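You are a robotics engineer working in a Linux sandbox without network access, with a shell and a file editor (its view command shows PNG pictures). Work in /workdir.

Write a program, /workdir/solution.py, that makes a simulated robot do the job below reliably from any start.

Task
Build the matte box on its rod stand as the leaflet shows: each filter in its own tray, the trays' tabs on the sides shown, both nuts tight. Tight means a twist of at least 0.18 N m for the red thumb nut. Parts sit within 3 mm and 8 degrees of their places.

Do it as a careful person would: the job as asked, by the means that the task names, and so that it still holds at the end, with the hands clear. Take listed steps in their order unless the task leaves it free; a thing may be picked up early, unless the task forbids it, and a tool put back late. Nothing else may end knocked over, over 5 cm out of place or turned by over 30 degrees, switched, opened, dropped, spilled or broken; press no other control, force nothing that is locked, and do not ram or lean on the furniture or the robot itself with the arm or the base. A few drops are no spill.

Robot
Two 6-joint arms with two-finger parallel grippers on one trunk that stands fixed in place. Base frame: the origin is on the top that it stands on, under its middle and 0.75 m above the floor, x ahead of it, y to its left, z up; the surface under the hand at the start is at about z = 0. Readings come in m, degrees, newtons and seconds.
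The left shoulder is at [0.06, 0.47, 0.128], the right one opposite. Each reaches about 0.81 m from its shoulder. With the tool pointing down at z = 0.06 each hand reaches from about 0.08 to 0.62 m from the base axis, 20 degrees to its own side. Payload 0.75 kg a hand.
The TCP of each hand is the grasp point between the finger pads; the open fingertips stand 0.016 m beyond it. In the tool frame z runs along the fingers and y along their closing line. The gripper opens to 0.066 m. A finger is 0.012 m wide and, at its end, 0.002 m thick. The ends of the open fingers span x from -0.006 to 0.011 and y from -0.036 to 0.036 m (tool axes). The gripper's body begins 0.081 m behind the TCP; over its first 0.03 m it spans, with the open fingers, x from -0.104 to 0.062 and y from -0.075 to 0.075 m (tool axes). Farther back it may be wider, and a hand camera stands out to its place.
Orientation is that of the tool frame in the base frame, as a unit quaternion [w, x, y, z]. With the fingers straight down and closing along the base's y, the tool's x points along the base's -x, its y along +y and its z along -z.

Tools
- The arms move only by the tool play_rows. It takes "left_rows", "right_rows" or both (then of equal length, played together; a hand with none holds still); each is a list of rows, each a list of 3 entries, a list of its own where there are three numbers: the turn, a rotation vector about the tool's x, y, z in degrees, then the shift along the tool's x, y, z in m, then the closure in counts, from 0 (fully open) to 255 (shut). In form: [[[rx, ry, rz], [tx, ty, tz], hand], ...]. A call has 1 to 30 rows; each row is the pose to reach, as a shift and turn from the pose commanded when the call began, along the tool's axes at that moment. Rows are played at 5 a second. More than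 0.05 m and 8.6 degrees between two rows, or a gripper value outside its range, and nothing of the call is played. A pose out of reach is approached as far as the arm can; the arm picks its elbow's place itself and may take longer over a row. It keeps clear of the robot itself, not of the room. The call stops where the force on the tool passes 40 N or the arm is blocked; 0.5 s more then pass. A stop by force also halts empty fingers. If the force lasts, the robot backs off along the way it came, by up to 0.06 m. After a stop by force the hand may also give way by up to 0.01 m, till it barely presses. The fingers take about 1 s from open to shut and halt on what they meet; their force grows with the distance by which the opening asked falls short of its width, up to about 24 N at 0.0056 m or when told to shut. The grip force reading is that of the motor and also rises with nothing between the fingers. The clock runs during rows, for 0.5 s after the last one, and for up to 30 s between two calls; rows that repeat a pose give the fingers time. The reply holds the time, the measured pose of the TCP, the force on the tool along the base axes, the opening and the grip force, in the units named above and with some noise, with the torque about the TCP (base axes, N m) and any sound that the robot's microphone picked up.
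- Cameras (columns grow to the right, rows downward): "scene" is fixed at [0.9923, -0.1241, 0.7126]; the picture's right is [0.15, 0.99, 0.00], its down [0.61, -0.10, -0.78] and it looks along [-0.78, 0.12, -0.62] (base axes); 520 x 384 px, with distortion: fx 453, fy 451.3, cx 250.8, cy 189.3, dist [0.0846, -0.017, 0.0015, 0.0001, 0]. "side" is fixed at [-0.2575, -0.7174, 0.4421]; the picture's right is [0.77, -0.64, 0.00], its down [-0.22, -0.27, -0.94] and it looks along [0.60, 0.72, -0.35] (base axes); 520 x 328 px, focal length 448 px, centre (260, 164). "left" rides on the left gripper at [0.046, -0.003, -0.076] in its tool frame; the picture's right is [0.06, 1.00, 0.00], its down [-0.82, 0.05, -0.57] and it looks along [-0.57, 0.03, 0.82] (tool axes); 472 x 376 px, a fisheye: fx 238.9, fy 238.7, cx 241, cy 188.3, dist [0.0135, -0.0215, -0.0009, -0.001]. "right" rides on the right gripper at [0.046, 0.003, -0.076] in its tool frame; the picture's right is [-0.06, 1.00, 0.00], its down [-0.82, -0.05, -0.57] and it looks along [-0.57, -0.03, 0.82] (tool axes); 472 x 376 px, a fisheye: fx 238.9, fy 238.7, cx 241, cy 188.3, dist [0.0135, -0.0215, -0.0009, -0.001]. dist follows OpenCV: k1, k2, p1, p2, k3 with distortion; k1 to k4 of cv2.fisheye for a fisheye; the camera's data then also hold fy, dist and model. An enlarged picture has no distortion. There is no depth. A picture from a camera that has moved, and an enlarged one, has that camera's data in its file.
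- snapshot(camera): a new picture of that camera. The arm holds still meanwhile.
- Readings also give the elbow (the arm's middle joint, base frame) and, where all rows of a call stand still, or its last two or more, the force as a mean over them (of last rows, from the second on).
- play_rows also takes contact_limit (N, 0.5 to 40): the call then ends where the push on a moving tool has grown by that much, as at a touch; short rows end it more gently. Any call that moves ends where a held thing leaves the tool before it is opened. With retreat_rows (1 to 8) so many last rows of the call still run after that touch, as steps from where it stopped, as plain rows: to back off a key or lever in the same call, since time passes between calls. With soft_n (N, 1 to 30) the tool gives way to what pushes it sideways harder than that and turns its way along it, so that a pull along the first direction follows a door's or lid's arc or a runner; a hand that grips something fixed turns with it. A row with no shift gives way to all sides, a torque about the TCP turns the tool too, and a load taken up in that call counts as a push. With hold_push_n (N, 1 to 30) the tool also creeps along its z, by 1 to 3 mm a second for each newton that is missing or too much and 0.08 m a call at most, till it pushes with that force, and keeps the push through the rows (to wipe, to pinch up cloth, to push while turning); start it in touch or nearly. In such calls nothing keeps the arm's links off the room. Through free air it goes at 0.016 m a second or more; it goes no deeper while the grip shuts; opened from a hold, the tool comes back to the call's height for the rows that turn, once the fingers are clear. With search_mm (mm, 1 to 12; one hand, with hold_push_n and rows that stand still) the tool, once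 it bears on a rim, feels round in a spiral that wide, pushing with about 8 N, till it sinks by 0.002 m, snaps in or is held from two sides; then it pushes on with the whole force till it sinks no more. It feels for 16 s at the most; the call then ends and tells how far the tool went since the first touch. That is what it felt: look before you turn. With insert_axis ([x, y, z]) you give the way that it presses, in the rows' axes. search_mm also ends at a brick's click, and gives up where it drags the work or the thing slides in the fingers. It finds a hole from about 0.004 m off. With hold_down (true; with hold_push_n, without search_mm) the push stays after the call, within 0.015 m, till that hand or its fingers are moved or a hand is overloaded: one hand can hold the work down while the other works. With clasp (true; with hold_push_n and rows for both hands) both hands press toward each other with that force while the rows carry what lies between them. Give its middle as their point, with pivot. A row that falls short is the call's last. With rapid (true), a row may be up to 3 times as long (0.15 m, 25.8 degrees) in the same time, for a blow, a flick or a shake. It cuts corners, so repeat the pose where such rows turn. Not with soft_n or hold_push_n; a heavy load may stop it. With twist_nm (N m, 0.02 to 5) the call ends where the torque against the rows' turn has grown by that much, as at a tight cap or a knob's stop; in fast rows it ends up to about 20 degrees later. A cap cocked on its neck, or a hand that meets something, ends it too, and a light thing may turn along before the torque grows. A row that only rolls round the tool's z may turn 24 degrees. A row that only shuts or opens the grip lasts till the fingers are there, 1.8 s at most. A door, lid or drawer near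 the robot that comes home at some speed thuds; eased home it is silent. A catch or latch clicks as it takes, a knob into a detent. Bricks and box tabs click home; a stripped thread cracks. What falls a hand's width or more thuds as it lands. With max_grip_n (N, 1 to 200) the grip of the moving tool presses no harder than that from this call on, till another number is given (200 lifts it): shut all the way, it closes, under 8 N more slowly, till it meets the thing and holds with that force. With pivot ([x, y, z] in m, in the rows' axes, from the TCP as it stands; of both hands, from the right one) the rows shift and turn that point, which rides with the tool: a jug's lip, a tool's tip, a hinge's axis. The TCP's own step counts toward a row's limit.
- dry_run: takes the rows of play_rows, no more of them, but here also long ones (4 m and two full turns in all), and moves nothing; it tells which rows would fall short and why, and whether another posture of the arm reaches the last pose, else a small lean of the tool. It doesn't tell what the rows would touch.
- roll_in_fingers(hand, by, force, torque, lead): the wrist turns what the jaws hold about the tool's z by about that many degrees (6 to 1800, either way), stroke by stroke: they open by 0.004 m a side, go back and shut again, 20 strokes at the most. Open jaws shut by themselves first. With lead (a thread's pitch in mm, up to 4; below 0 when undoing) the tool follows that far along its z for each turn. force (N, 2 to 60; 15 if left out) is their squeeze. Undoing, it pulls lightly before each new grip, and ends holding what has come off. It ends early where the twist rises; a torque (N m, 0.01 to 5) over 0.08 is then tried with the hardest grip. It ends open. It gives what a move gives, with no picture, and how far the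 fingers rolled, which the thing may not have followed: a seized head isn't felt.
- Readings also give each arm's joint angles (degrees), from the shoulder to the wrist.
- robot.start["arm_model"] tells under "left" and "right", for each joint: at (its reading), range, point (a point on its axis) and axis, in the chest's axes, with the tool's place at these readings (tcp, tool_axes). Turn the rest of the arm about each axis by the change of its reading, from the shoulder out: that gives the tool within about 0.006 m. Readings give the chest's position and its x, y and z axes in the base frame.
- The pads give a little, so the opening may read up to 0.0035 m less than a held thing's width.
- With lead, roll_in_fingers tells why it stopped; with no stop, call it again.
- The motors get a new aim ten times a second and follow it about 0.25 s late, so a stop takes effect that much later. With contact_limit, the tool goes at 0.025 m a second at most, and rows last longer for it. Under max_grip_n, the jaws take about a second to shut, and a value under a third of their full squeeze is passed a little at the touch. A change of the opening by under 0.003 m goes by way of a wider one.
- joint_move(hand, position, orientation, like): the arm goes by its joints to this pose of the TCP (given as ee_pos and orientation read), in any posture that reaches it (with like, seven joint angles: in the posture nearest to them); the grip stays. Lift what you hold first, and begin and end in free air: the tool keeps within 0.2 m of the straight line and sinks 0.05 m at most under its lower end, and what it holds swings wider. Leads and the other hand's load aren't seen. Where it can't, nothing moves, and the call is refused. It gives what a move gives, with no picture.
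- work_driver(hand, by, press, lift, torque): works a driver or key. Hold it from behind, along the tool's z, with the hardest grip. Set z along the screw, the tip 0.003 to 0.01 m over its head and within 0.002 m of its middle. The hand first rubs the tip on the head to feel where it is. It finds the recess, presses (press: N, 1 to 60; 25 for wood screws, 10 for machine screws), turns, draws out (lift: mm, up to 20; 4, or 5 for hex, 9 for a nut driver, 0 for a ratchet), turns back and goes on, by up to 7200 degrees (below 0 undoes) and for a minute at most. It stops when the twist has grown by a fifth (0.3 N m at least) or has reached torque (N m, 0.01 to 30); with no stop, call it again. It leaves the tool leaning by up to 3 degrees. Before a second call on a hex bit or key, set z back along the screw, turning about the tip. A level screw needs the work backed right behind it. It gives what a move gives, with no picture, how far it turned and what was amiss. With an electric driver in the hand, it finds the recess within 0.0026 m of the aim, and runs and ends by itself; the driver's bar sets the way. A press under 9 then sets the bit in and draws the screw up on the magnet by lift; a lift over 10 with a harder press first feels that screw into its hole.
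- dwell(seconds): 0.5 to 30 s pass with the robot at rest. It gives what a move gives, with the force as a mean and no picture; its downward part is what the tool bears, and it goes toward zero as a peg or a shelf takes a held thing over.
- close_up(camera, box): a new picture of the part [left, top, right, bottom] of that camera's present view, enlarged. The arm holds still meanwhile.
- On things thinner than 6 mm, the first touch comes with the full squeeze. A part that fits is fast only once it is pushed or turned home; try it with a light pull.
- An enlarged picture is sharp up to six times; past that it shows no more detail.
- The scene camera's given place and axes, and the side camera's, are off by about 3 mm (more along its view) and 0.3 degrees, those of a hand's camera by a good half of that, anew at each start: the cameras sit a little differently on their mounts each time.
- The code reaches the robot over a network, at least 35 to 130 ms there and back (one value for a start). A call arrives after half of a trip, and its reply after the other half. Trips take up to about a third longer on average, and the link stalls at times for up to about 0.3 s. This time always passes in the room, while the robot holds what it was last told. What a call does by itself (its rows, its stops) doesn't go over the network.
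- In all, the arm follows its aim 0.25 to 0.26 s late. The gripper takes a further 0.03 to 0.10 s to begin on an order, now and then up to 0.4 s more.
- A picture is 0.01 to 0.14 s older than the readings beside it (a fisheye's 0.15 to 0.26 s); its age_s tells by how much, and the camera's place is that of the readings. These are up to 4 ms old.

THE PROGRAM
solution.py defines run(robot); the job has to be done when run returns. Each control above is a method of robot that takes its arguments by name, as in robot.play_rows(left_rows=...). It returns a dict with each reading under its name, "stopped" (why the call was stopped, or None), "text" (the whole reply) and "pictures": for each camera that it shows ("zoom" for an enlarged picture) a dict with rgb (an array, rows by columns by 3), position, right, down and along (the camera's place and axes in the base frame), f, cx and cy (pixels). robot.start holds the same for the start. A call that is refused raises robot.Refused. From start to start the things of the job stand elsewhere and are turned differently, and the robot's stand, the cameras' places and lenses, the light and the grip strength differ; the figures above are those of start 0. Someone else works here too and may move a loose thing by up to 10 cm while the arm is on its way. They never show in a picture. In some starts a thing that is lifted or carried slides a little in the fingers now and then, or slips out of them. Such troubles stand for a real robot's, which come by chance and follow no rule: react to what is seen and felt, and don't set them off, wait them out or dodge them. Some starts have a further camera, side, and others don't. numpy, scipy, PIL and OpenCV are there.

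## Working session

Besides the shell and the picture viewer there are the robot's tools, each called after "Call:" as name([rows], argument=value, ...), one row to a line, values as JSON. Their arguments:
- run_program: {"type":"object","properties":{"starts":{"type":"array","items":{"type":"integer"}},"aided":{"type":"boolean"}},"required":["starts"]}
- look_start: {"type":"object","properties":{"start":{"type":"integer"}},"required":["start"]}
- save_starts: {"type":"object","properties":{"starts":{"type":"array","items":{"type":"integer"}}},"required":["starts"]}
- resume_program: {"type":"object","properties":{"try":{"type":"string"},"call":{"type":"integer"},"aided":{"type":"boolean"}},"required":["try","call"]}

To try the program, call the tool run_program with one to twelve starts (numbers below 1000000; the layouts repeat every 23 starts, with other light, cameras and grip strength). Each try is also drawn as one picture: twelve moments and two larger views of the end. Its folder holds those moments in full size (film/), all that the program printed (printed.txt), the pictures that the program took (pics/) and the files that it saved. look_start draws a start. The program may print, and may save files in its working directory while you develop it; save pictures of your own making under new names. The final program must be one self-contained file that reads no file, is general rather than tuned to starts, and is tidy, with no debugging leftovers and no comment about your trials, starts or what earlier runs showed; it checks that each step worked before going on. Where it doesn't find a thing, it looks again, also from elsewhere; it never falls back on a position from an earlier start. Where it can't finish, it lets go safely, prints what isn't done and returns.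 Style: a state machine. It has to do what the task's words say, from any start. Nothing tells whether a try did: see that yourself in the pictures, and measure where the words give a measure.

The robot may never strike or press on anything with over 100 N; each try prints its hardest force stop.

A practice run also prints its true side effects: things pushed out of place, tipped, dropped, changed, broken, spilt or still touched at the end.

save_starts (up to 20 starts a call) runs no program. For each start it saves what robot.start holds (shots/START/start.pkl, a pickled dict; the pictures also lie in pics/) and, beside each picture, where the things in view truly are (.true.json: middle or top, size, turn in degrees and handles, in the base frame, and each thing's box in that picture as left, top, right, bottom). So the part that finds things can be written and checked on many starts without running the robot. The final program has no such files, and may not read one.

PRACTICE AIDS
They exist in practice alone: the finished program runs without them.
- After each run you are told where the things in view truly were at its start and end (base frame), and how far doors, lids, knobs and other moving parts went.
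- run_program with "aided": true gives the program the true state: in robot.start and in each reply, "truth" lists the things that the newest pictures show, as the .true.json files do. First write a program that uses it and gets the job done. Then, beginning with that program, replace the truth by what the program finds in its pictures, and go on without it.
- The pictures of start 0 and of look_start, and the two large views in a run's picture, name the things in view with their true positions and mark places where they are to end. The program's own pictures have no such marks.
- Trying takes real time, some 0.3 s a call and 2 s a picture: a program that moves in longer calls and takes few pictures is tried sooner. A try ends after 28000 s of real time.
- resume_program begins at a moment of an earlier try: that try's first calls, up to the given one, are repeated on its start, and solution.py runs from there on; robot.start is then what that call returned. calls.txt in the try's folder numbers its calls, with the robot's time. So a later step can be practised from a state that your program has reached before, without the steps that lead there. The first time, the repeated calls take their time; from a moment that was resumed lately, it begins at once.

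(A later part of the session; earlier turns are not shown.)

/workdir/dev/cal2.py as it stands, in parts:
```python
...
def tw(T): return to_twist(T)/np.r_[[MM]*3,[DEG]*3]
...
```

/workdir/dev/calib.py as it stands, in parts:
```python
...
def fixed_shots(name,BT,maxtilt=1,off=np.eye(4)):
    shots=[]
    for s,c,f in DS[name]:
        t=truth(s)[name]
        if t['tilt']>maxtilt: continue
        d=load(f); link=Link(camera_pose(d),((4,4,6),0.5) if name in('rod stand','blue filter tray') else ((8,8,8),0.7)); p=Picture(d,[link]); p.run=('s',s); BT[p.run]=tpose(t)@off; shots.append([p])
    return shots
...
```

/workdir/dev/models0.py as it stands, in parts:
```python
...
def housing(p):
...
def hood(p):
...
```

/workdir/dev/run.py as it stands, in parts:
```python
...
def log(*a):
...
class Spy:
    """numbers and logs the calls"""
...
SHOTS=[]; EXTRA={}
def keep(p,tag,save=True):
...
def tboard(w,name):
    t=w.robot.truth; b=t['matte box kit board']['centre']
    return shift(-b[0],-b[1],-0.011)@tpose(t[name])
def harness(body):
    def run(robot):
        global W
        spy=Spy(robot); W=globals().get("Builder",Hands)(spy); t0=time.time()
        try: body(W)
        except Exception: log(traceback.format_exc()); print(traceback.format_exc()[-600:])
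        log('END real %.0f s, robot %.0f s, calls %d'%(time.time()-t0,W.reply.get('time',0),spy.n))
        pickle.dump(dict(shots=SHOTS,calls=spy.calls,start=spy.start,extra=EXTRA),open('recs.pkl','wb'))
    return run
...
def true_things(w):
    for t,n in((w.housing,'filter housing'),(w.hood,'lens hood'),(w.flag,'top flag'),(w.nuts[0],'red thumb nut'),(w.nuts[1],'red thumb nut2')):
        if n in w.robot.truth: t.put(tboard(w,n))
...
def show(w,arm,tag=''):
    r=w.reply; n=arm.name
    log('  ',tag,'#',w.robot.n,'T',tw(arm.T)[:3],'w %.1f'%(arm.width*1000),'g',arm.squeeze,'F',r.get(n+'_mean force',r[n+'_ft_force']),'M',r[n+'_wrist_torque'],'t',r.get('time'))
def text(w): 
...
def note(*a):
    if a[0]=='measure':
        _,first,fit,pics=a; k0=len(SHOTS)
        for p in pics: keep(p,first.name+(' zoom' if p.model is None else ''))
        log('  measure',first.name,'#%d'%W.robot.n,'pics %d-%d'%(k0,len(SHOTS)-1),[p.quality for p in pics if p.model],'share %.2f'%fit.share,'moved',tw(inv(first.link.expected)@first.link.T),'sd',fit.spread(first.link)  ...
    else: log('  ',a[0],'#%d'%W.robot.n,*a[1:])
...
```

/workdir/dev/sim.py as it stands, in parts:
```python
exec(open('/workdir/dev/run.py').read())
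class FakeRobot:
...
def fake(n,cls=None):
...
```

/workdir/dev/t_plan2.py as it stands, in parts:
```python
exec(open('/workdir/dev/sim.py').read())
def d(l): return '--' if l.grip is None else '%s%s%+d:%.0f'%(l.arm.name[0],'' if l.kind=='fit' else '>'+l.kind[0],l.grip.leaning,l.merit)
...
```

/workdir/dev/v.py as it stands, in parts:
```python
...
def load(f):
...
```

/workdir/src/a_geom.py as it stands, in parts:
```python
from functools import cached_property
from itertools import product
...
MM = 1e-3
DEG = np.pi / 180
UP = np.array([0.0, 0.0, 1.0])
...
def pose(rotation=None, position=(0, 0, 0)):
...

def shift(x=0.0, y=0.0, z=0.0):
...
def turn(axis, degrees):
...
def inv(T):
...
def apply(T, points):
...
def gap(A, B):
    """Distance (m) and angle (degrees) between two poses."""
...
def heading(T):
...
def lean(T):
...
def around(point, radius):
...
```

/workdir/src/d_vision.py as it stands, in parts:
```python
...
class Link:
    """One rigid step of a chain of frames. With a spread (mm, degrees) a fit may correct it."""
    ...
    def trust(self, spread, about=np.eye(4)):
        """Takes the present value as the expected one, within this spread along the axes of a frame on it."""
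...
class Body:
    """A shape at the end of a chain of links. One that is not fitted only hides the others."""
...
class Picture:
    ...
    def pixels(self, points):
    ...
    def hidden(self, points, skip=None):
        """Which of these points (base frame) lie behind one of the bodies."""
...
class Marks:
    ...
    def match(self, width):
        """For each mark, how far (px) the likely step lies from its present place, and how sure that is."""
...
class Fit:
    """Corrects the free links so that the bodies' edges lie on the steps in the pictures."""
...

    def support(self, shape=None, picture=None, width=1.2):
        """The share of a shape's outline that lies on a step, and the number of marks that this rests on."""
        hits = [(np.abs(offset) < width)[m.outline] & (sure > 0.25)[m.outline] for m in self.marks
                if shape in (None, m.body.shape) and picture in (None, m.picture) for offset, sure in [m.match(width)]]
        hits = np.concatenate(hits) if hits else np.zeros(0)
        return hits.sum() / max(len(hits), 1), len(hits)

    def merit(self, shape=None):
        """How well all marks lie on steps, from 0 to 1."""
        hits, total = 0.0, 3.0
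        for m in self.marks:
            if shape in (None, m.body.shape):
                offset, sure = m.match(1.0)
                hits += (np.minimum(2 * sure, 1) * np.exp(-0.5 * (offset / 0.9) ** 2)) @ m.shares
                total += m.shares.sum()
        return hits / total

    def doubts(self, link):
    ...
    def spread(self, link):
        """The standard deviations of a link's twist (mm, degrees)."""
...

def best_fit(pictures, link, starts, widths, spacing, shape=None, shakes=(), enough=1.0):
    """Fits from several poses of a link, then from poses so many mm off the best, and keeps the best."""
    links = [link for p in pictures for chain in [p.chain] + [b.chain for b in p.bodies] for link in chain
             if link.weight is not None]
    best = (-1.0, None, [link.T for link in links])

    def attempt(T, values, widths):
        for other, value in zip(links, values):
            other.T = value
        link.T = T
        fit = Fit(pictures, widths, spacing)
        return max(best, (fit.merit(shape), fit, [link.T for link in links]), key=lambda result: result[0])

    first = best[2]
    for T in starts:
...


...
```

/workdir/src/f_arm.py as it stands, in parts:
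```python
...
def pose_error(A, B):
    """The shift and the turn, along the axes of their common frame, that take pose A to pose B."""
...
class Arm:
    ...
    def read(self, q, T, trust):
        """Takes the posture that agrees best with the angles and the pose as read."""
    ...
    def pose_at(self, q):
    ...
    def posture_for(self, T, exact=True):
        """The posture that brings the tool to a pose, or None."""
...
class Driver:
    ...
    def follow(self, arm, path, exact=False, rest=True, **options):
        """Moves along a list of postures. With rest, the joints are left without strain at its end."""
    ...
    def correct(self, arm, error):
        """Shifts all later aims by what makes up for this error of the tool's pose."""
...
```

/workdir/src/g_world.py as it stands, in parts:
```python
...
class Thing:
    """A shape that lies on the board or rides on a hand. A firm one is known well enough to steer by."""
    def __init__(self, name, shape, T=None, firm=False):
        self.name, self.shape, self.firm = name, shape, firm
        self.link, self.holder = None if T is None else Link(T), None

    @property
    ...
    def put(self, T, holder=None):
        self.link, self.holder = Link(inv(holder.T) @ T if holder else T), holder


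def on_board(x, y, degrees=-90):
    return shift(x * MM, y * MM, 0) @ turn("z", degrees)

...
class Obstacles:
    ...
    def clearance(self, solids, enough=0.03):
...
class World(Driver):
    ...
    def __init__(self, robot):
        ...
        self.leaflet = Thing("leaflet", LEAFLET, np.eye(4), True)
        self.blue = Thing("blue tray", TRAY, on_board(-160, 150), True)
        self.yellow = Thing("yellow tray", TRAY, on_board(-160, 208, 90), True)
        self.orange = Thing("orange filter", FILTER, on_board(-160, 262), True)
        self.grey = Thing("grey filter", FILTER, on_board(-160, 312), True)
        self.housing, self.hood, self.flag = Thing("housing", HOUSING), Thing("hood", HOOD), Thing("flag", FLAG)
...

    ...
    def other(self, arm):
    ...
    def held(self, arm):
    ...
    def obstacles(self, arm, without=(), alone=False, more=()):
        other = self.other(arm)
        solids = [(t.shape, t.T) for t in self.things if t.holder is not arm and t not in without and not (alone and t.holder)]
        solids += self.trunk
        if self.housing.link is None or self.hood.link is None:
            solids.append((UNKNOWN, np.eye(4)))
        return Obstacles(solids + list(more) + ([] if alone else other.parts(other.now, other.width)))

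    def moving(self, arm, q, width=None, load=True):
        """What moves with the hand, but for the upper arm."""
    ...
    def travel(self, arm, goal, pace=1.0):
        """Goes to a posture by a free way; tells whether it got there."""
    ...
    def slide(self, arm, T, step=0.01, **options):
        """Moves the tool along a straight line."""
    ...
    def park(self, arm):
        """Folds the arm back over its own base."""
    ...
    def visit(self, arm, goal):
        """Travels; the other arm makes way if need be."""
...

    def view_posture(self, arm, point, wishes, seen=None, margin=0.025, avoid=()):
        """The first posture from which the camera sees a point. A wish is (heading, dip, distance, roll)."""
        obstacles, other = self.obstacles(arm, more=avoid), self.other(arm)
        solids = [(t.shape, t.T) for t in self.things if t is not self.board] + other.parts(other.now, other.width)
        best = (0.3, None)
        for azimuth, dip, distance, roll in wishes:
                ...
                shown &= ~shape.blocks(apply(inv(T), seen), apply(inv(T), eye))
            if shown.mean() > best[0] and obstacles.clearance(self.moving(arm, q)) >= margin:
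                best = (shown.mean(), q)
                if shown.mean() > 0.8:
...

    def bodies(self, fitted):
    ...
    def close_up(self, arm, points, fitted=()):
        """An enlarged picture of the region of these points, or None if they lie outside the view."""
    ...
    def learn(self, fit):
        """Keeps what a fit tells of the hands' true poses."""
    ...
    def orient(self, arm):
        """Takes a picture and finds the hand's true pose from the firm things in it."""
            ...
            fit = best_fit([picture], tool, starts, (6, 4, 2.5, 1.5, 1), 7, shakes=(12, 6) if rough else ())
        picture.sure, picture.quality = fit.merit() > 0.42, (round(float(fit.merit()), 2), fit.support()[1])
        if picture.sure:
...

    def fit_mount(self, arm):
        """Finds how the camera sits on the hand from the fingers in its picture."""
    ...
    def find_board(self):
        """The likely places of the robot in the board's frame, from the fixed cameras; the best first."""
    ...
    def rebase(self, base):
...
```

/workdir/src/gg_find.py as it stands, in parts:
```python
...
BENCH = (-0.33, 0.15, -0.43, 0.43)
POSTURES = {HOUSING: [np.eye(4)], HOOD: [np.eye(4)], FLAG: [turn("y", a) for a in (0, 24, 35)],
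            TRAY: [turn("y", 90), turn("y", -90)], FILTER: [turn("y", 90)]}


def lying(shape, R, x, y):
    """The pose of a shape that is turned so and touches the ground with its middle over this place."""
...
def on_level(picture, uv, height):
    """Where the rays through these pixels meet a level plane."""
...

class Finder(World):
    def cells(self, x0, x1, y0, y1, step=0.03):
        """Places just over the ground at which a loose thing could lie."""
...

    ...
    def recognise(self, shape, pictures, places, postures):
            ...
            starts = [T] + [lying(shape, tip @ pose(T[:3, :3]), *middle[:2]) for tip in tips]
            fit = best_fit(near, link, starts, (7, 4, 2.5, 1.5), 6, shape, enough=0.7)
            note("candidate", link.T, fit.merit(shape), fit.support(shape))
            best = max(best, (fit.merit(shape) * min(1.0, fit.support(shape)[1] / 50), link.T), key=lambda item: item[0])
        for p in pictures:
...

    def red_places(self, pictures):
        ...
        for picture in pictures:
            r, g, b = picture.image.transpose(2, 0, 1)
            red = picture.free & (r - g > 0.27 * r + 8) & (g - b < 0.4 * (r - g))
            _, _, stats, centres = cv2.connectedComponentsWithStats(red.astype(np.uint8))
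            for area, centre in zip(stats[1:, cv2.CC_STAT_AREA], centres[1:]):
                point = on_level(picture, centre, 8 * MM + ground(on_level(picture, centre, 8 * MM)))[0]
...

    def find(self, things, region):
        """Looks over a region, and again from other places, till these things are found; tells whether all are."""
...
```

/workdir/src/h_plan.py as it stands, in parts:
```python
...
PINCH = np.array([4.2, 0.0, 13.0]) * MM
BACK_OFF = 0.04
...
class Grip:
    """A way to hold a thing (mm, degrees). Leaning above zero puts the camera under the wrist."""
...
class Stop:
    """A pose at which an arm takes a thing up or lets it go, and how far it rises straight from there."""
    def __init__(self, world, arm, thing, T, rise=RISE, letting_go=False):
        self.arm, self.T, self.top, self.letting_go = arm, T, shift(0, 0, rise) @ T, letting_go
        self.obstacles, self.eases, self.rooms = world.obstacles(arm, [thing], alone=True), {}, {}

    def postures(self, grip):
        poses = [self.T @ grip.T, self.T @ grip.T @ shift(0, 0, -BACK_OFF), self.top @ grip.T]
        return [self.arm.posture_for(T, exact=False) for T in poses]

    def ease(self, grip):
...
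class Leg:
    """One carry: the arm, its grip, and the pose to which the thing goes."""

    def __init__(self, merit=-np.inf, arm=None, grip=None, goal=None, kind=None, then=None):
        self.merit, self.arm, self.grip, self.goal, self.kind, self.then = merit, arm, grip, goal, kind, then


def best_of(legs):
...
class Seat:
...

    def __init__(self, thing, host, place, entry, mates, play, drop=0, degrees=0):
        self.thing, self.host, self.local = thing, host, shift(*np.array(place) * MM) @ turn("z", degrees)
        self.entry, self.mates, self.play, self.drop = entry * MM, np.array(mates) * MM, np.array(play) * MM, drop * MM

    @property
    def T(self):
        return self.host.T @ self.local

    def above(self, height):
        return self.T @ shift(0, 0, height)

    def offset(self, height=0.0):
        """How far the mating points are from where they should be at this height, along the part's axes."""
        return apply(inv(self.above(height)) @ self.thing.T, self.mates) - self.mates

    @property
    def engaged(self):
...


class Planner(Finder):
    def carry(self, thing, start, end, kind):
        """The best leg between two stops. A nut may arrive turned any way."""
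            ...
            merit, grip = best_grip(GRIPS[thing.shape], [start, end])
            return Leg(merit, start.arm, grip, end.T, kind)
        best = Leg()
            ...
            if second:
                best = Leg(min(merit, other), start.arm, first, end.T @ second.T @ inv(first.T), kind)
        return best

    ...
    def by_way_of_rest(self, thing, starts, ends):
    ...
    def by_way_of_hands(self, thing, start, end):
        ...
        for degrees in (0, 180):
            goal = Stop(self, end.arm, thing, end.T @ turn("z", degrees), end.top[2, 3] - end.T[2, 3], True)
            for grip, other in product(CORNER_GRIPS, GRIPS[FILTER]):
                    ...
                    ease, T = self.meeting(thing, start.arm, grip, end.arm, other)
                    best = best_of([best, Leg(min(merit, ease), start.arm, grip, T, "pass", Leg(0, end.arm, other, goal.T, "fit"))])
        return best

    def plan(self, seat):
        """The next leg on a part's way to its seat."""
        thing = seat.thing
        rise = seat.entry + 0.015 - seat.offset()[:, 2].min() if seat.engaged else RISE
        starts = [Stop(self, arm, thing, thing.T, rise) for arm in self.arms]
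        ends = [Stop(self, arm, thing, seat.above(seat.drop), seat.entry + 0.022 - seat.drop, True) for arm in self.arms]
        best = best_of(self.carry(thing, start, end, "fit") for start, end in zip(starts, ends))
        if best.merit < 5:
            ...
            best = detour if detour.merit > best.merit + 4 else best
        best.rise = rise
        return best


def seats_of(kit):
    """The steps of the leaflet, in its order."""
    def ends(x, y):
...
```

```bash
cd /workdir; python3 - <<'E'
import re
def sub(f,a,b,n=1):
    s=open(f).read(); assert a in s,(f,a); open(f,'w').write(s.replace(a,b) if n==0 else s.replace(a,b,n))
f='src/d_vision.py'
sub(f,'''    def support(self, shape=None, picture=None, width=1.2):
        """The share of a shape's outline that lies on a step, and the number of marks that this rests on."""
        hits = [(np.abs(offset) < width)[m.outline] & (sure > 0.25)[m.outline] for m in self.marks
                if shape in (None, m.body.shape) and picture in (None, m.picture) for offset, sure in [m.match(width)]]
''','''    def marks_beyond(self, link):
        return [m for m in self.marks if link is None or link in m.body.chain]

    def support(self, link=None, width=1.2):
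        """The share of the outlines that lies on a step, and the number of marks that this rests on."""
        hits = [(np.abs(offset) < width)[m.outline] & (sure > 0.25)[m.outline]
                for m in self.marks_beyond(link) for offset, sure in [m.match(width)]]
''')
sub(f,'''    def merit(self, shape=None):
        """How well all marks lie on steps, from 0 to 1."""
        hits, total = 0.0, 3.0
        for m in self.marks:
            if shape in (None, m.body.shape):
                offset, sure = m.match(1.0)
                hits += (np.minimum(2 * sure, 1) * np.exp(-0.5 * (offset / 0.9) ** 2)) @ m.shares
                total += m.shares.sum()
        return hits / total
''','''    def merit(self, link=None, width=1.0):
        """How well the marks, or those of the bodies beyond a link, lie on steps: from 0 to 1."""
        hits, total = 0.0, 3.0
        for m in self.marks_beyond(link):
            offset, sure = m.match(width)
            hits += (np.minimum(2 * sure, 1) * np.exp(-0.5 * (offset / (0.9 * width)) ** 2)) @ m.shares
            total += m.shares.sum()
        return hits / total
''')
sub(f,"def best_fit(pictures, link, starts, widths, spacing, shape=None, shakes=(), enough=1.0):","def best_fit(pictures, link, starts, widths, spacing, shakes=(), enough=1.0):")
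sub(f,'''    best = (-1.0, None, [link.T for link in links])
''','''    judged = None if link in pictures[0].chain else link
    best = (-1.0, None, [link.T for link in links])
''')
sub(f,"fit.merit(shape), fit,","fit.merit(judged, widths[-1] ** 0.5), fit,")
f='src/gg_find.py'
sub(f,"(7, 4, 2.5, 1.5), 6, shape, enough=0.7)","(7, 4, 2.5, 1.5), 6, enough=0.74)")
sub(f,"fit.merit(shape), fit.support(shape))","fit.merit(link), fit.support(link))")
sub(f,"(fit.merit(shape) * min(1.0, fit.support(shape)[1] / 50), link.T)","(fit.merit(link) * min(1.0, fit.support(link)[1] / 50), link.T)")
sub(f,'''            r, g, b = picture.image.transpose(2, 0, 1)
            red = picture.free & (r - g > 0.27 * r + 8) & (g - b < 0.4 * (r - g))
            _, _, stats, centres = cv2.connectedComponentsWithStats(red.astype(np.uint8))
''','''            _, _, stats, centres = cv2.connectedComponentsWithStats((picture.free & red_pixels(picture)).astype(np.uint8))
''')
sub(f,'''class Finder(World):
''','''def red_pixels(picture):
    r, g, b = picture.image.transpose(2, 0, 1)
    return (r - g > 0.27 * r + 8) & (g - b < 0.4 * (r - g))


def silhouette(picture, shape, T):
    mask = np.zeros(picture.rgb.shape[:2], np.uint8)
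    for piece in shape.pieces:
        cv2.fillConvexPoly(mask, cv2.convexHull(np.round(picture.pixels(apply(T, piece.points))).astype(np.int32)), 1)
    return mask > 0


class Finder(World):
''')
sub(f,'''POSTURES = {HOUSING: [np.eye(4)], HOOD: [np.eye(4)], FLAG: [turn("y", a) for a in (0, 24, 35)],
            TRAY: [turn("y", 90), turn("y", -90)], FILTER: [turn("y", 90)]}
''','''POSTURES = {HOUSING: [np.eye(4)], HOOD: [np.eye(4)], FLAG: [turn("y", a) for a in (0, 24, 35)],
            TRAY: [turn("y", 90), turn("y", -90)], FILTER: [turn("y", 90)],
            NUT: [np.eye(4), turn("y", 180)] + [turn("z", a) @ turn("y", b) for b in (90, 55, 25) for a in range(0, 360, 45)]}
''')
s=open(f).read()
s=s.rstrip('\n')+'''

    def look_at(self, thing, dips, distances):
        """Brings a free hand's camera to where it sees a thing; gives that arm, or None."""
        seen = apply(thing.T, thing.shape.middle + 0.4 * (around((0, 0, 0), 1) * (thing.shape.high - thing.shape.low)))
        for arm in sorted(self.arms, key=lambda arm: np.linalg.norm(apply(arm.base, arm.kin.shoulder) - thing.middle)):
            out = thing.middle - apply(arm.base, arm.kin.shoulder)
            wishes = [(np.arctan2(out[1], out[0]) / DEG + swing, dip, distance, 0)
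                      for distance in distances for dip in dips for swing in (0, 30, -30, 60, -60, 90, -90)]
            if self.held(arm) is None and self.visit(arm, self.view_posture(arm, thing.middle, wishes, seen, but=thing)):
                self.grip(arm, OPEN)
                return arm
        return None

    def posture_of_nut(self, arm, nut):
        """Finds in a close-up how a nut lies; tells whether it is there."""
        self.orient(arm)
        picture = self.close_up(arm, around(nut.middle, 0.032))
        if picture is None:
            return False
        count, labels, stats, centres = cv2.connectedComponentsWithStats(red_pixels(picture).astype(np.uint8))
        area = np.pi * (0.013 * picture.focal[0] / np.linalg.norm(nut.middle - picture.T[:3, 3])) ** 2
        blobs = [k for k in range(1, count) if stats[k, cv2.CC_STAT_AREA] > 0.25 * area]
        if not blobs:
            return False
        k = min(blobs, key=lambda k: np.linalg.norm(centres[k] - picture.pixels(nut.middle)))
        blob = cv2.fillConvexPoly(np.zeros(labels.shape, np.uint8), cv2.convexHull(cv2.findNonZero((labels == k).astype(np.uint8))), 1) > 0
        link, found = Link(np.eye(4)), []
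        picture.chain = [Link(picture.T)]
        picture.bodies = [Body(b.shape, b.chain, False) for b in picture.bodies if nut.link not in b.chain] + [Body(NUT, [link])]
        for R in POSTURES[NUT]:
            link.T = nut.T
            for _ in range(2):
                link.T = lying(NUT, R, *on_level(picture, centres[k], apply(link.T, NUT.middle)[2])[0, :2])
            link.trust(((6, 6, 3), (10, 10, 3)), pose(None, NUT.middle))
            fit = Fit([picture], (14, 8, 4, 2), 7)
            drawn = silhouette(picture, NUT, link.T)
            found.append((fit.merit(link, 2) + (drawn & blob).sum() / (drawn | blob).sum(), link.T))
        merit, T = max(found, key=lambda item: item[0])
        nut.put(T)
        note("nut", nut, picture, link, found)
        return merit > 1.2
'''
open(f,'w').write(s)
f='src/g_world.py'
sub(f,"def view_posture(self, arm, point, wishes, seen=None, margin=0.025, avoid=()):","def view_posture(self, arm, point, wishes, seen=None, but=None, avoid=()):")
sub(f,'''        obstacles, other = self.obstacles(arm, more=avoid), self.other(arm)
        solids = [(t.shape, t.T) for t in self.things if t is not self.board] + other.parts(other.now, other.width)
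''','''        other = self.other(arm)
        busy = self.held(other) is not None
        obstacles = self.obstacles(arm, alone=not busy, more=avoid)
        solids = [(t.shape, t.T) for t in self.things if t not in (self.board, but)] + other.parts(other.now, other.width) * busy
''')
sub(f,"obstacles.clearance(self.moving(arm, q)) >= margin:\n                best","obstacles.clearance(self.moving(arm, q, OPEN)) >= 0.025:\n                best")
sub(f,"picture.sure, picture.quality = fit.merit() > 0.42, (round(float(fit.merit()), 2), fit.support()[1])","picture.sure = fit.merit() > (0.55 if rough else 0.42)\n        note(\"orient\", picture, fit)")
sub(f,"self.link, self.holder = None if T is None else Link(T), None\n","self.link, self.holder, self.grip = None if T is None else Link(T), None, None\n        self.last_seen = None\n")
sub(f,'''Link(inv(holder.T) @ T if holder else T), holder
''','''Link(inv(holder.T) @ T if holder else T), holder

    def lose(self):
        self.last_seen, self.link, self.holder, self.firm = self.middle, None, None, False
''')
sub(f,'''        if self.housing.link is None or self.hood.link is None:
''','''        if any(thing.link is None and thing.last_seen is None for thing in (self.housing, self.hood)):
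''')
E
cat > src/i_skills.py <<'E'


# ---------------------------------------------------------------- skills: taking, carrying, fitting and screwing

HELD = ((4, 0.7, 4), (2, 6, 2))
LOOSE = ((6, 6, 2), (2, 2, 4))
GUIDED = ((1.5, 1.5, 4), (1.5, 1.5, 1))
SEATED = (0.5, 0.4)


class Setback(Exception):
    """A step did not work out."""


def require(condition, what):
    if not condition:
        raise Setback(what)


class Hands(Planner):
    def go(self, arm, goal):
        arrived = self.visit(arm, goal)
        self.check_hold(arm)
        require(arrived, f"the {arm.name} arm found no way")

    def holds(self, arm, grip):
        return max(grip.thickness - 4 * MM, 1.8 * MM) < arm.width < grip.thickness + 4 * MM

    def check_hold(self, arm):
        thing = self.held(arm)
        if thing is not None and not self.holds(arm, thing.grip):
            thing.lose()
            raise Setback(f"the {thing.name} slipped out of the fingers")

    def tool_for(self, thing, T):
        return T @ inv(thing.link.T)

    # ---- measuring

    def measure(self, arms, thing, spread, spots=None, host=None, guesses=()):
        """Fits the hands and a thing to wide pictures and to close-ups of it, or of spots on it; tells whether it was seen."""
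        wide, link, things = [self.orient(arm) for arm in arms], thing.link, [thing, host]
        if thing.holder:
            about = inv(link.T) @ shift(*PINCH)
            nudges = [turn("y", a) for a in (4, -4, 9, -9)] + [shift(x * MM, 0, z * MM) for x, z in ((0, 5), (5, 0), (-5, 0))]
        else:
            about = pose(link.T[:3, :3].T, thing.shape.middle)
            nudges = [shift(*way) for way in around((0, 0, 0), 1.2 * MM * np.array(spread[0])) if np.abs(way).max() > 3 * MM]
        link.trust(spread, about)
        if host is not None:
            host.link.trust(SEATED, pose(None, host.shape.middle))
        for picture in wide:
            picture.bodies = self.bodies(things)
        starts = [link.T, *guesses] + [link.T @ about @ nudge @ inv(about) for nudge in nudges]
        coarse = best_fit(wide, link, starts, (6, 4, 2.5, 1.5), 5, enough=0.75)
        note("coarse", coarse, link)
        close = []
        for picture in wide:
            regions = [apply(thing.T, thing.shape.points)] if spots is None else [
                around(spot, 0.018) for spot in apply(thing.T, spots) if not picture.hidden(around(spot, 6 * MM)).all()]
            close += [self.close_up(picture.arm, region, things) for region in regions]
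        pictures = wide + [picture for picture in close if picture is not None]
        fit = Fit(pictures, (8, 5, 3, 1.5, 1), 7)
        seen = fit.merit(link, 1.5) > 0.5
        note("measure", thing, fit, pictures, host)
        if seen:
            self.learn(fit)
        else:
            for free in fit.columns:
                free.T = free.expected
        for free in filter(None, things):
            free.link.trust(None)
        return seen

    # ---- taking and leaving

    def reach(self, arm, T, back):
        """Comes straight to a pose from a short way off, with a correction on the way."""
        before = shift(*back) @ T
        require(self.slide(arm, before, rest=False), "the hand was stopped on its way in")
        error = pose_error(arm.T, before)
        self.correct(arm, error)
        self.slide(arm, T, step=0.005)
        note("reach", error / UNITS, pose_error(arm.T, T) / UNITS)
        return gap(arm.T, T)[0] < 4 * MM

    def approach(self, arm, thing, grip):
        """Brings the open hand in front of a thing and measures it from there; tells whether it was seen."""
        start = arm.posture_for(thing.T @ grip.T @ shift(0, 0, -BACK_OFF), exact=False)
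        require(start is not None, f"the {thing.name} is out of reach")
        roomy = self.obstacles(arm, alone=thing.holder is None).clearance(arm.parts(start, OPEN)[:2]) > 8 * MM
        self.grip(arm, OPEN if roomy else grip.opening)
        self.go(arm, start)
        if thing.holder:
            self.check_hold(thing.holder)
            return self.measure([arm, thing.holder], thing, HELD)
        return self.measure([arm], thing, GUIDED if thing.firm else LOOSE)

    def close_on(self, arm, thing, grip):
        """Moves in on a thing that has just been measured, and shuts the fingers on it."""
        self.grip(arm, grip.opening)
        T = thing.T @ grip.T
        self.slide(arm, T @ shift(0, 0, -BACK_OFF))
        if self.reach(arm, T, -0.022 * T[:3, 2]):
            self.grip(arm, 0.0, max_grip_n=200)
            note("gripped", arm.width / MM, arm.squeeze, pose_error(arm.T, T) / UNITS)
            if self.holds(arm, grip):
                thing.put(thing.T, arm)
                thing.link.T[1, 3] -= (thing.link.T @ grip.T)[1, 3]
                thing.grip, thing.firm = grip, False
                return
        self.withdraw(arm, grip.opening)
        raise Setback(f"the fingers missed the {thing.name}")

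    def lift(self, arm, height):
        self.slide(arm, shift(0, 0, height) @ arm.T)
        self.check_hold(arm)

    def withdraw(self, arm, width):
        """Opens the fingers and draws the hand back along them."""
        thing = self.held(arm)
        if thing is not None:
            thing.put(thing.T)
        self.grip(arm, width)
        self.slide(arm, arm.T @ shift(0, 0, -BACK_OFF))

    def set_down(self, thing, T):
        arm = thing.holder
        self.go(arm, arm.posture_for(self.tool_for(thing, shift(0, 0, 0.03) @ T), exact=False))
        self.measure([arm], thing, HELD)
        self.reach(arm, self.tool_for(thing, shift(0, 0, -MM) @ T), 0.012 * UP)
        self.check_hold(arm)
        self.withdraw(arm, thing.grip.opening)
        thing.put(shift(0, 0, T[2, 3] - thing.T[2, 3]) @ thing.T)

    def hand_over(self, thing, T, taker, grip):
        giver, opening = thing.holder, thing.grip.opening
        self.go(giver, giver.posture_for(self.tool_for(thing, T), exact=False))
        require(self.approach(taker, thing, grip), f"the {thing.name} wasn't seen in the hand")
        self.close_on(taker, thing, grip)
        self.withdraw(giver, opening)
        self.check_hold(taker)

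    # ---- fitting a part into its seat

    def watch(self, seat, arm):
        """Brings this arm's camera to where it sees the part meet its guides."""
        thing, worker = seat.thing, seat.thing.holder
        spots = apply(seat.above(seat.entry), seat.mates)
        seen = np.vstack([around(spot + 4 * MM * UP, 7 * MM) for spot in spots])
        low = worker.posture_for(self.tool_for(thing, seat.above(seat.drop)), exact=False)
        side = np.sign(arm.kin.shoulder[1])
        wishes = [(-side * azimuth, dip, distance, 0) for distance in (0.17, 0.2, 0.24, 0.29, 0.35)
                  for azimuth, dip in ((55, 45), (70, 45), (40, 45), (55, 30), (85, 45), (70, 30), (40, 30), (90, 30), (110, 35))]
        goal = self.view_posture(arm, spots.mean(0), wishes, seen, avoid=[] if low is None else self.moving(worker, low))
        if goal is not None:
            self.grip(arm, OPEN)
        return goal is not None and self.travel(arm, goal)

    def posture_over(self, seat, height, x=0.0, y=0.0):
        """The posture that holds the part so far (mm) from the mouth of its guides."""
        T = seat.above(seat.entry + height * MM) @ shift(x * MM, y * MM)
        q = seat.thing.holder.posture_for(self.tool_for(seat.thing, T))
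        require(q is not None, f"the {seat.thing.name}'s place is out of reach")
        return q

    def hover(self, seat, tries):
        """Comes down to just over the guides, always the same way, till the readings show the part in line."""
        arm = seat.thing.holder
        for _ in range(tries):
            line = [self.posture_over(seat, height) for height in (9, 7, 5, 3)]
            self.follow(arm, [line[0] - np.sign(line[-1] - line[0]) * 0.5 * DEG] * 2 + line[:1] + line, exact=True)
            self.check_hold(arm)
            offset = seat.offset(seat.entry + 3 * MM)
            note("hover", offset.ravel() / MM)
            if (np.abs(offset) < np.r_[0.6 * seat.play, 1.2 * MM]).all():
                return
            self.correct(arm, pose_error(arm.T, arm.pose_at(line[-1])))

    def press_in(self, seat):
        """Bears lightly on the guides' mouth and feels about on it; tells whether the part went in."""
        arm = seat.thing.holder
        moves = [[(height, 0, 0) for height in (2, 1, 0, -1.5, -3.5, -5.5)]]
        moves += [[(-4.5, r * np.cos(a), r * np.sin(a)) for a in np.arange(13) * np.pi / 6] + [(-5.5, 0, 0)] for r in (1.2, 2.2)]
        for move in moves:
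            self.follow(arm, [self.posture_over(seat, *step) for step in move], exact=True, rest=False)
            self.check_hold(arm)
            offset = seat.offset(seat.entry)
            note("pressed", offset.ravel() / MM)
            if offset[:, 2].max() < -3 * MM:
                return True
        return False

    def lower(self, seat):
        """Runs the part down its guides in short steps; tells whether it went all the way."""
        thing, arm = seat.thing, seat.thing.holder
        top, bottom = seat.offset()[:, 2].mean(), seat.drop - 2 * MM * (seat.drop == 0)
        for height in np.linspace(top, bottom, 2 + int(abs(top - bottom) / 0.02))[1:]:
            self.slide(arm, self.tool_for(thing, seat.above(height)), step=0.005, rest=False)
            self.check_hold(arm)
            note("lowered", height / MM, seat.offset(height).ravel() / MM, self.reply[arm.name + "_ft_force"])
            if seat.offset(height)[:, 2].mean() > 5 * MM:
                return False
        return True

    def fit_in(self, seat):
        """Lines the held part up over its guides, lowers it into them and lets it go."""
        thing, arm = seat.thing, seat.thing.holder
        self.go(arm, self.posture_over(seat, 22))
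        eyes = [arm] + [self.other(arm)] * self.watch(seat, self.other(arm))
        host = None if seat.host is self.stand else seat.host

        def look():
            seen = self.measure(eyes, thing, HELD, seat.mates, host)
            require(seen, f"the {thing.name} wasn't seen in the hand")

        look()
        for attempt in range(4):
            self.hover(seat, 2)
            look()
            self.hover(seat, 3)
            if self.press_in(seat):
                look()
                if seat.offset(seat.entry)[:, 2].max() < -1.5 * MM and self.lower(seat):
                    self.slide(arm, arm.T)
                    return self.withdraw(arm, thing.grip.release)
            self.lift(arm, 8 * MM - seat.offset(seat.entry)[:, 2].min())
        raise Setback(f"the {thing.name} didn't enter its guides")

    # ---- screwing a nut down

    def swing(self, seat):
        """The arm, its grip and the headings, clockwise, of the longest free stroke round a stud."""
        best, headings = (0, None, None, []), np.arange(540, -180, -10)
        for arm in self.arms:
            obstacles = self.obstacles(arm, [seat.thing], alone=True)
            for leaning in (12, -12, 20, -20, 28, -28, 36, -36):
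                grip, free, run, last = Grip((0, 0, 9), (1, 0, 0), leaning, 26, 36), {}, [], None
                for degrees in headings:
                    q = arm.posture_for(seat.stud @ turn("z", degrees) @ grip.T, exact=False)
                    if degrees % 360 not in free:
                        parts = arm.parts(q, grip.opening) if arm.kin.ease(q) > 3 else None
                        free[degrees % 360] = parts is not None and min(
                            obstacles.clearance(parts[:2], 0.006) + 0.003, obstacles.clearance(parts[2:4], 0.008)) > 0.005
                    if not free[degrees % 360]:
                        run = []
                    else:
                        run = run + [degrees] if run and np.abs(q - last).max() < 25 * DEG else [degrees]
                    last = q
                    if len(run) - 0.03 * abs(leaning) > best[0]:
                        best = (len(run) - 0.03 * abs(leaning), arm, grip, run)
        return best[1:]

    def screw(self, seat):
        """Turns a nut that sits on its stud, stroke by stroke, till it is down and tight."""
        nut = seat.thing
        arm, grip, headings = self.swing(seat)
        require(len(headings) > 3, f"there is no room to turn the {nut.name}")
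        note("swing", arm.name, grip.leaning, headings[0], headings[-1])
        height = seat.offset()[0, 2]

        def tool(degrees):
            return seat.stud @ shift(0, 0, height) @ turn("z", degrees) @ grip.T

        def sweep(a, b, **options):
            path = [arm.posture_for(tool(degrees)) for degrees in np.linspace(a, b, 1 + int(np.ceil(abs(b - a) / 7)))]
            require(all(q is not None for q in path) and self.follow(arm, path[1:], **options), f"turning the {nut.name} was stopped")

        first, last, middle = headings[0], headings[-1], headings[len(headings) // 2]
        self.grip(arm, grip.opening)
        self.go(arm, arm.posture_for(tool(middle) @ shift(0, 0, -BACK_OFF), exact=False))
        require(self.measure([arm], nut, GUIDED), f"the {nut.name} wasn't seen on its stud")
        height = seat.offset()[0, 2]
        self.reach(arm, tool(middle), -0.022 * tool(middle)[:3, 2])
        sweep(middle, first)
        for stroke in range(int(3000 / (first - last))):
            self.grip(arm, 0.0, max_grip_n=10)
            note("shut", arm.width / MM, arm.squeeze, pose_error(arm.T, tool(first)) / UNITS)
            sweep(first, last, rest=False)
            twist = (arm.base[:3, :3] @ self.reply[arm.name + "_wrist_torque"])[2]
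            note("stroke", stroke, "twist", twist, "height", height / MM, arm.width / MM, arm.squeeze, pose_error(arm.T, tool(last)) / UNITS)
            height = max(height - (first - last) / 360 * MM, 0.0)
            self.grip(arm, grip.opening)
            sweep(last, first)
            if stroke % 4 == 3:
                self.measure([arm], nut, GUIDED)
                height = max(seat.offset()[0, 2], 0.0)
                note("nut height", seat.offset() / MM)
        sweep(first, middle)
        self.withdraw(arm, grip.opening)
E
cat > src/j_builder.py <<'E'


# ---------------------------------------------------------------- the state machine

class State(Enum):
    CALIBRATE = auto()
    SURVEY = auto()
    PLAN = auto()
    TAKE = auto()
    REST = auto()
    PASS = auto()
    FIT = auto()
    CHECK = auto()
    SCREW = auto()
    RECOVER = auto()
    FINISH = auto()
    END = auto()


class Builder(Hands):
    """Each state is a method of the same name that gives the next state."""

    PATIENCE = 8

    def __init__(self, robot):
        super().__init__(robot)
        self.todo, self.leg, self.inspected = seats_of(self), None, set()
        self.state, self.setbacks, self.trouble = State.CALIBRATE, 0, None

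    def run(self):
        while self.state is not State.END:
            note("state", self)
            try:
                self.state = getattr(self, "on_" + self.state.name.lower())()
            except (Setback, self.robot.Refused) as trouble:
                note("SETBACK", self.state.name, trouble)
                self.setbacks, self.trouble = self.setbacks + 1, trouble
                self.state = State.RECOVER if self.setbacks <= self.PATIENCE else State.FINISH

    @property
    def seat(self):
        return self.todo[0]

    def take_bearings(self, arm):
        """Looks at the stand and the racks from several sides; tells whether the arm's errors were found."""
        side, sure = np.sign(arm.kin.shoulder[1]), 0
        for azimuth, dip in ((60, 60), (25, 70), (85, 45), (45, 40), (110, 65)):
            wishes = [(-side * azimuth, dip + more, distance, 0) for more in (0, 10) for distance in (0.3, 0.34, 0.38)]
            if self.visit(arm, self.view_posture(arm, np.array([-0.125, 0.08, 0.04]), wishes)):
                sure += self.orient(arm).sure
            if sure == 2:
                return True
        return False

    def on_calibrate(self):
        for arm in self.arms:
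            self.fit_mount(arm)
        for base in self.find_board():
            self.rebase(base)
            if all(self.take_bearings(arm) for arm in self.arms):
                return State.SURVEY
        raise Setback("the kit's board wasn't found")

    def on_survey(self):
        for thing in self.everything:
            if thing.link is None and thing.last_seen is not None:
                x, y = thing.last_seen[:2]
                self.inspected.discard(thing)
                self.find([thing], (x - 0.17, x + 0.17, y - 0.17, y + 0.17))
        missing = [thing for thing in self.everything if thing.link is None]
        require(not missing or self.find(missing, BENCH), "not all parts were found")
        return State.PLAN

    def inspect(self, nut):
        if nut not in self.inspected:
            arm = self.look_at(nut, (50, 65, 80), (0.17, 0.22, 0.28))
            if arm is None or not self.posture_of_nut(arm, nut):
                nut.lose()
                raise Setback(f"the {nut.name} isn't where it was")
            self.inspected.add(nut)

    def on_plan(self):
        if not self.todo:
            return State.FINISH
        studs = [seat for seat in self.todo if seat.thing.shape is NUT]
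        for seat in studs:
            self.inspect(seat.thing)
        self.leg = None
        if self.seat.thing is self.housing:
            self.leg = self.out_of_the_way(self.seat, studs)
        elif len(studs) == 2:
            self.pair_off(*studs)
        self.leg = self.leg or self.plan(self.seat)
        require(self.leg.grip is not None, f"no grip suits the {self.seat.thing.name}")
        note("leg", self.leg)
        return State.TAKE

    def on_take(self):
        leg = self.leg
        thing, expected = leg.thing, leg.thing.T
        if not self.approach(leg.arm, thing, leg.grip):
            thing.lose()
            raise Setback(f"the {thing.name} isn't where it was")
        distance, angle = gap(expected @ leg.grip.T, thing.T @ leg.grip.T)
        if distance > 0.008 or angle > 6:
            return State.PLAN
        self.close_on(leg.arm, thing, leg.grip)
        self.lift(leg.arm, leg.rise)
        return State[leg.kind.upper()]

    def on_rest(self):
        self.set_down(self.leg.thing, self.leg.goal)
        return State.PLAN

    def on_pass(self):
        thing, then = self.leg.thing, self.leg.then
        self.hand_over(thing, self.leg.goal, then.arm, then.grip)
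        self.leg = then
        return State.FIT

    def on_fit(self):
        self.seat.turn_to(self.leg.goal)
        self.fit_in(self.seat)
        return State.CHECK

    def on_check(self):
        seat, thing = self.seat, self.seat.thing
        released = thing.T
        thing.put(seat.above(seat.loose))
        if not self.measure([self.leg.arm], thing, GUIDED, guesses=[released]):
            thing.lose()
            raise Setback(f"the {thing.name} isn't in its place")
        offset = seat.offset(seat.loose)
        note("check", thing, offset.ravel() / MM)
        if thing.shape is NUT:
            require(seat.engaged, f"the {thing.name} isn't on its stud")
            return State.SCREW
        require(np.abs(offset).max() < 2.2 * MM, f"the {thing.name} doesn't sit in its place")
        return self.tick_off()

    def on_screw(self):
        self.screw(self.seat)
        return self.tick_off()

    def tick_off(self):
        self.todo.pop(0).thing.firm = True
        self.setbacks = 0
        return State.PLAN

    def on_recover(self):
        if not any(arm.fixes for arm in self.arms):
            return State.CALIBRATE
        for arm in self.arms:
            self.check_hold(arm)
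        if self.leg is not None and self.leg.thing.holder:
            return State[self.leg.kind.upper()]
        return State.SURVEY

    def on_finish(self):
        for arm in self.arms:
            self.park(arm)
        if self.todo:
            print(f"Stopped: {self.trouble}. Not done: " + ", ".join(seat.thing.name for seat in self.todo) + ".")
        else:
            print("The matte box is built.")
        return State.END


def run(robot):
    Builder(robot).run()
E
python3 - <<'E'
def sub(f,a,b,n=1):
    s=open(f).read(); assert a in s,(f,a); open(f,'w').write(s.replace(a,b) if n==0 else s.replace(a,b,n))
sub('/workdir/src/a_geom.py',"from functools import","from enum import Enum, auto\nfrom functools import")
f='/workdir/src/h_plan.py'
sub(f,'''    def __init__(self, merit=-np.inf, arm=None, grip=None, goal=None, kind=None, then=None):
        self.merit, self.arm, self.grip, self.goal, self.kind, self.then = merit, arm, grip, goal, kind, then
''','''    def __init__(self, merit=-np.inf, start=None, grip=None, goal=None, kind=None, then=None):
        self.merit, self.grip, self.goal, self.kind, self.then = merit, grip, goal, kind, then
        if start is not None:
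            self.arm, self.thing, self.rise = start.arm, start.thing, start.rise
''')
sub(f,"Leg(merit, start.arm,","Leg(merit, start,")
sub(f,"Leg(min(merit, other), start.arm,","Leg(min(merit, other), start,")
sub(f,'Leg(min(merit, ease), start.arm, grip, T, "pass", Leg(0, end.arm, other, goal.T, "fit"))','Leg(min(merit, ease), start, grip, T, "pass", Leg(0, goal, other, goal.T, "fit"))')
sub(f,"self.arm, self.T, self.top, self.letting_go = arm, T, shift(0, 0, rise) @ T, letting_go","self.arm, self.thing, self.T, self.rise, self.letting_go = arm, thing, T, rise, letting_go")
sub(f,"self.top @ grip.T]","shift(0, 0, self.rise) @ self.T @ grip.T]")
sub(f,"end.top[2, 3] - end.T[2, 3], True)","end.rise, True)")
sub(f,'''        self.entry, self.mates, self.play, self.drop = entry * MM, np.array(mates) * MM, np.array(play) * MM, drop * MM
''','''        self.entry, self.mates, self.play, self.drop = entry * MM, np.array(mates) * MM, np.array(play) * MM, drop * MM
        self.loose = 6 * MM * (thing.shape is NUT)
''')
sub(f,'''    def above(self, height):
''','''    @property
    def stud(self):
        return self.host.T @ shift(*self.local[:3, 3])

    def turn_to(self, T):
        """Takes the heading of this pose, for a part that may sit either way round."""
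        if self.thing.shape in (NUT, FILTER):
            degrees = heading(inv(self.T) @ T)
            self.local = self.local @ turn("z", degrees if self.thing.shape is NUT else 180 * round(degrees / 180))

    def above(self, height):
''')
sub(f,'''        ends = [Stop(self, arm, thing, seat.above(seat.drop), seat.entry + 0.022 - seat.drop, True) for arm in self.arms]
''','''        ends = self.ends(seat, thing)
''')
sub(f,'''    def plan(self, seat):
        """The next leg on a part's way to its seat."""
        thing = seat.thing
''','''    def ends(self, seat, thing):
        return [Stop(self, arm, thing, seat.above(seat.drop), seat.entry + 0.022 - seat.drop, True) for arm in self.arms]

    def pair_off(self, one, other):
        """Gives each stud the nut that is easiest to bring to it."""
        merits = []
        for _ in range(2):
            legs = [self.plan(seat) for seat in (one, other)]
            merits.append(min(leg.merit - 5 * (leg.kind != "fit") for leg in legs))
            if merits[-1] > 5 or merits[-1] > merits[0]:
                return
            one.thing, other.thing = other.thing, one.thing

    def out_of_the_way(self, seat, studs):
        """A leg that moves a nut which the mounted housing would put out of reach, or None."""
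        starts = {stud.thing: [Stop(self, arm, stud.thing, stud.thing.T) for arm in self.arms] for stud in studs}
        self.everything.append(Thing("housing", HOUSING, seat.T))
        legs = []
        for nut, stops in starts.items():
            later = (self.carry(nut, Stop(self, end.arm, nut, nut.T), end, "fit") for stud in studs for end in self.ends(stud, nut))
            if not any(leg.merit > 3 for leg in later):
                legs.append(self.by_way_of_rest(nut, stops, self.ends(studs[0], nut)))
        self.everything.pop()
        return best_of(legs) if best_of(legs).merit > 3 else None

    def plan(self, seat):
        """The next leg on a part's way to its seat."""
        thing = seat.thing
''')
sub(f,"        best.rise = rise\n","")
E
cat > dev/b.py <<'E'
exec(open('/workdir/dev/run.py').read())
import io
G=globals()
def _names():
    d={}
    for k,v in G.items():
        if (isinstance(v,type) and v.__module__==Builder.__module__) or isinstance(v,Shape): d.setdefault(id(v),k)
    return d
class Pk(pickle.Pickler):
    def persistent_id(s,o):
        if isinstance(o,Spy): return 'spy'
        if isinstance(o,State): return 'State.'+o.name
        if isinstance(o,Grip): return None
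        return s.names.get(id(o)) if isinstance(o,(type,Shape)) else None
class Un(pickle.Unpickler):
    def persistent_load(s,p): return s.spy if p=='spy' else eval(p,G)
def save_ck(w):
    with open('ck%04d.pkl'%w.robot.n,'wb') as f:
        p=Pk(f); p.names=_names(); p.dump(w)
def load_ck(path,spy):
    u=Un(open(path,'rb')); u.spy=spy; return u.load()
def ck(n,s,call,spy=None): return load_ck('/workdir/runs/%03d_start%d/ck%04d.pkl'%(n,s,call),spy)
NAMES={'housing':'filter housing','hood':'lens hood','flag':'top flag','blue tray':'blue filter tray','yellow tray':'yellow filter tray','grey filter':'grey square filter','orange filter':'orange square filter'}
def true_of(thing):
    t=W.robot.truth
    if 'matte box kit board' not in t or thing.link is None: return ''
    b=np.array(t['matte box kit board']['centre'])*(1,1,0)+(0,0,.011)
    c=[t[n] for n in ([NAMES[thing.name]] if thing.name in NAMES else ['red thumb nut','red thumb nut2']) if n in t]
    if not c: return ''
    c=min(c,key=lambda c:np.linalg.norm(c['centre']-b-thing.middle))
    return 'TRUE-BELIEF %s yaw %s tilt %s'%(np.round((c['centre']-b-thing.middle)/MM,1),c['yaw'],c['tilt'])
def pz(T): return '(%.1f %.1f %.1f h%.0f l%.1f)'%(*(T[:3,3]/MM),heading(T),lean(T))
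STOP=lambda w:False
class Halt(BaseException): pass
SAVE=True; T00=time.time()
def note(*a):
    k=a[0]; n='#%d'%W.robot.n
    if k=='state':
        w=a[1]; save_ck(w); log('==',w.state.name,w.todo[0].thing.name if w.todo else '',n,'t %.0f real %.0f cpu %.0f'%(w.reply.get('time',0),time.time()-T00,time.process_time()))
        if STOP(w): raise Halt
    elif k=='orient':
        p,f=a[1:]; p.quality=(round(float(f.merit()),2),f.support()[1])
        if W.state.name=='CALIBRATE' or (not p.sure and p.quality[1]>40): keep(p,'orient',SAVE); log('   orient',n,p.arm.name,'pic',len(SHOTS)-1,p.quality,'moved',pose_error(p.tool.expected,p.tool.T)/UNITS)
    elif k=='scan': keep(a[1],'scan',False); log('   scan',n,a[1].arm.name,'pic',len(SHOTS)-1,a[1].quality)
    elif k=='candidate': pass
    elif k=='coarse': EXTRA['coarse']=a[1].merit(a[2],1.22)
    elif k=='found':
        t,m,T=a[1:]; log('   found',t.name,m,pz(T) if T is not None else None,true_of(Thing(t.name,t.shape,T)))
    elif k=='nut':
        t,p,link,found=a[1:]; link.T=t.T; keep(p,'nut zoom',SAVE); log('   nut',n,'pic',len(SHOTS)-1,pz(t.T),[(round(m,2),int(lean(T))) for m,T in sorted(found,key=lambda i:-i[0])[:7]],'flip %.2f'%found[1][0],true_of(t))
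    elif k=='leg':
        l=a[1]; log('   leg',l.thing.name,l.kind,l.arm.name,'lean',l.grip.leaning,'merit %.1f'%l.merit,'goal',pz(l.goal),'then lean %d'%l.then.grip.leaning if l.then else '')
    elif k=='check': log('   check',a[1].name,a[2],pz(a[1].T),true_of(a[1]))
    elif k=='measure':
        _,t,fit,pics,host=a; k0=len(SHOTS)
        for p in pics: keep(p,t.name+(' zoom' if p.model is None else ''),SAVE)
        sd=fit.spread(t.link) if t.link in fit.columns else np.zeros(6)
        log('   measure',t.name,n,'pics %d-%d'%(k0,len(SHOTS)-1),' '.join('%s%.2f/%d'%(p.arm.name[0],*p.quality) for p in pics if p.model),'merit %.2f>%.2f'%(EXTRA['coarse'],fit.merit(t.link,1.5)),'moved',np.round(tw(inv(t.link.expected)@t.link.T),1),'sd %.2f %.2f'%(sd[:3].max(),sd[3:].max()),
            'host %s'%np.round(tw(inv(host.link.expected)@host.link.T),1) if host else '',true_of(t) if not t.holder else '')
    else: log('  ',k,n,*a[1:])
def build(resume=None,stop=None,patch=None):
    def run(robot):
        global W,STOP
        spy=Spy(robot)
        if resume:
            W=ck(*resume,spy); spy.n=resume[2]
        else: W=Builder(spy)
        if stop: STOP=stop
        try:
            if patch: patch(W)
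            W.run()
        except Halt: pass
        except Exception: log(traceback.format_exc()); print(traceback.format_exc()[-500:])
        log('END real %.0f s, robot %.0f s, calls %d'%(time.time()-T00,W.reply.get('time',0),spy.n))
        pickle.dump(dict(shots=SHOTS,calls=spy.calls,start=spy.start,extra=EXTRA),open('recs.pkl','wb'))
    return run
E
cat > solution.py <<'E'
exec(open('/workdir/dev/b.py').read())
run=build(stop=lambda w:len(w.todo)<8 or w.setbacks>1)
E
cat > dev/t_swing.py <<'E'
exec(open('/workdir/dev/sim.py').read())
def note(*a): pass
for n in eval(sys.argv[1]):
    w=fake(n,Builder); t0=time.time()
    for t in w.nuts: t.put(lying(NUT,np.eye(4),*t.T[:2,3]))
    l=w.out_of_the_way(w.todo[0],w.todo[1:3]); t1=time.time()
    if l: l.thing.put(l.goal)
    w.housing.put(w.todo[0].T); w.pair_off(*w.todo[1:3]); t2=time.time(); out=[]
    for s in w.todo[1:3]:
        p=w.plan(s); a,g,h=w.swing(s); out.append((p.kind,round(p.merit),a.name,g.leaning,int(h[0]),int(h[-1]))); s.thing.put(s.T)
    print(n,np.round(w.B[:2,3]*1000),l and (l.thing.name,l.goal[:2,3]),out,'%.0f %.0f %.0f'%(t1-t0,t2-t1,time.time()-t2),flush=True)
E
python3 dev/t_swing.py "[0,3,1,4,12,7]"
```

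```text
0 [405. -70.] None [('fit', 15, 'left', 20, 480, 410), ('fit', 13, 'left', 20, 490, 420)] 4 2 4
3 [355. -20.] ('first nut', array([-0.238, -0.1  ])) [('fit', 15, 'left', 20, 480, 410), ('fit', 13, 'left', 20, 490, 420)] 20 3 3
1 [405. -70.] None [('rest', 14, 'left', 20, 480, 410), ('fit', 14, 'left', 20, 490, 420)] 3 9 13
4 [ 455. -120.] None [('fit', 14, 'right', -20, 300, 240), ('fit', 11, 'left', 20, 490, 420)] 3 3 5
12 [355. -70.] None [('fit', 14, 'left', 20, 480, 410), ('fit', 14, 'left', 20, 490, 420)] 1 3 4
7 [355. -20.] None [('fit', 14, 'left', 20, 480, 410), ('fit', 13, 'left', 20, 490, 420)] 3 3 5
```

```bash
cd /workdir; cat solution.py; ls src dev/b.py
```

```text
exec(open('/workdir/dev/b.py').read())
run=build(stop=lambda w:len(w.todo)<8 or w.setbacks>1)
dev/b.py

src:
a_geom.py
b_solid.py
c_models.py
d_vision.py
e_kin.py
f_arm.py
g_world.py
gg_find.py
h_plan.py
i_skills.py
j_builder.py
```

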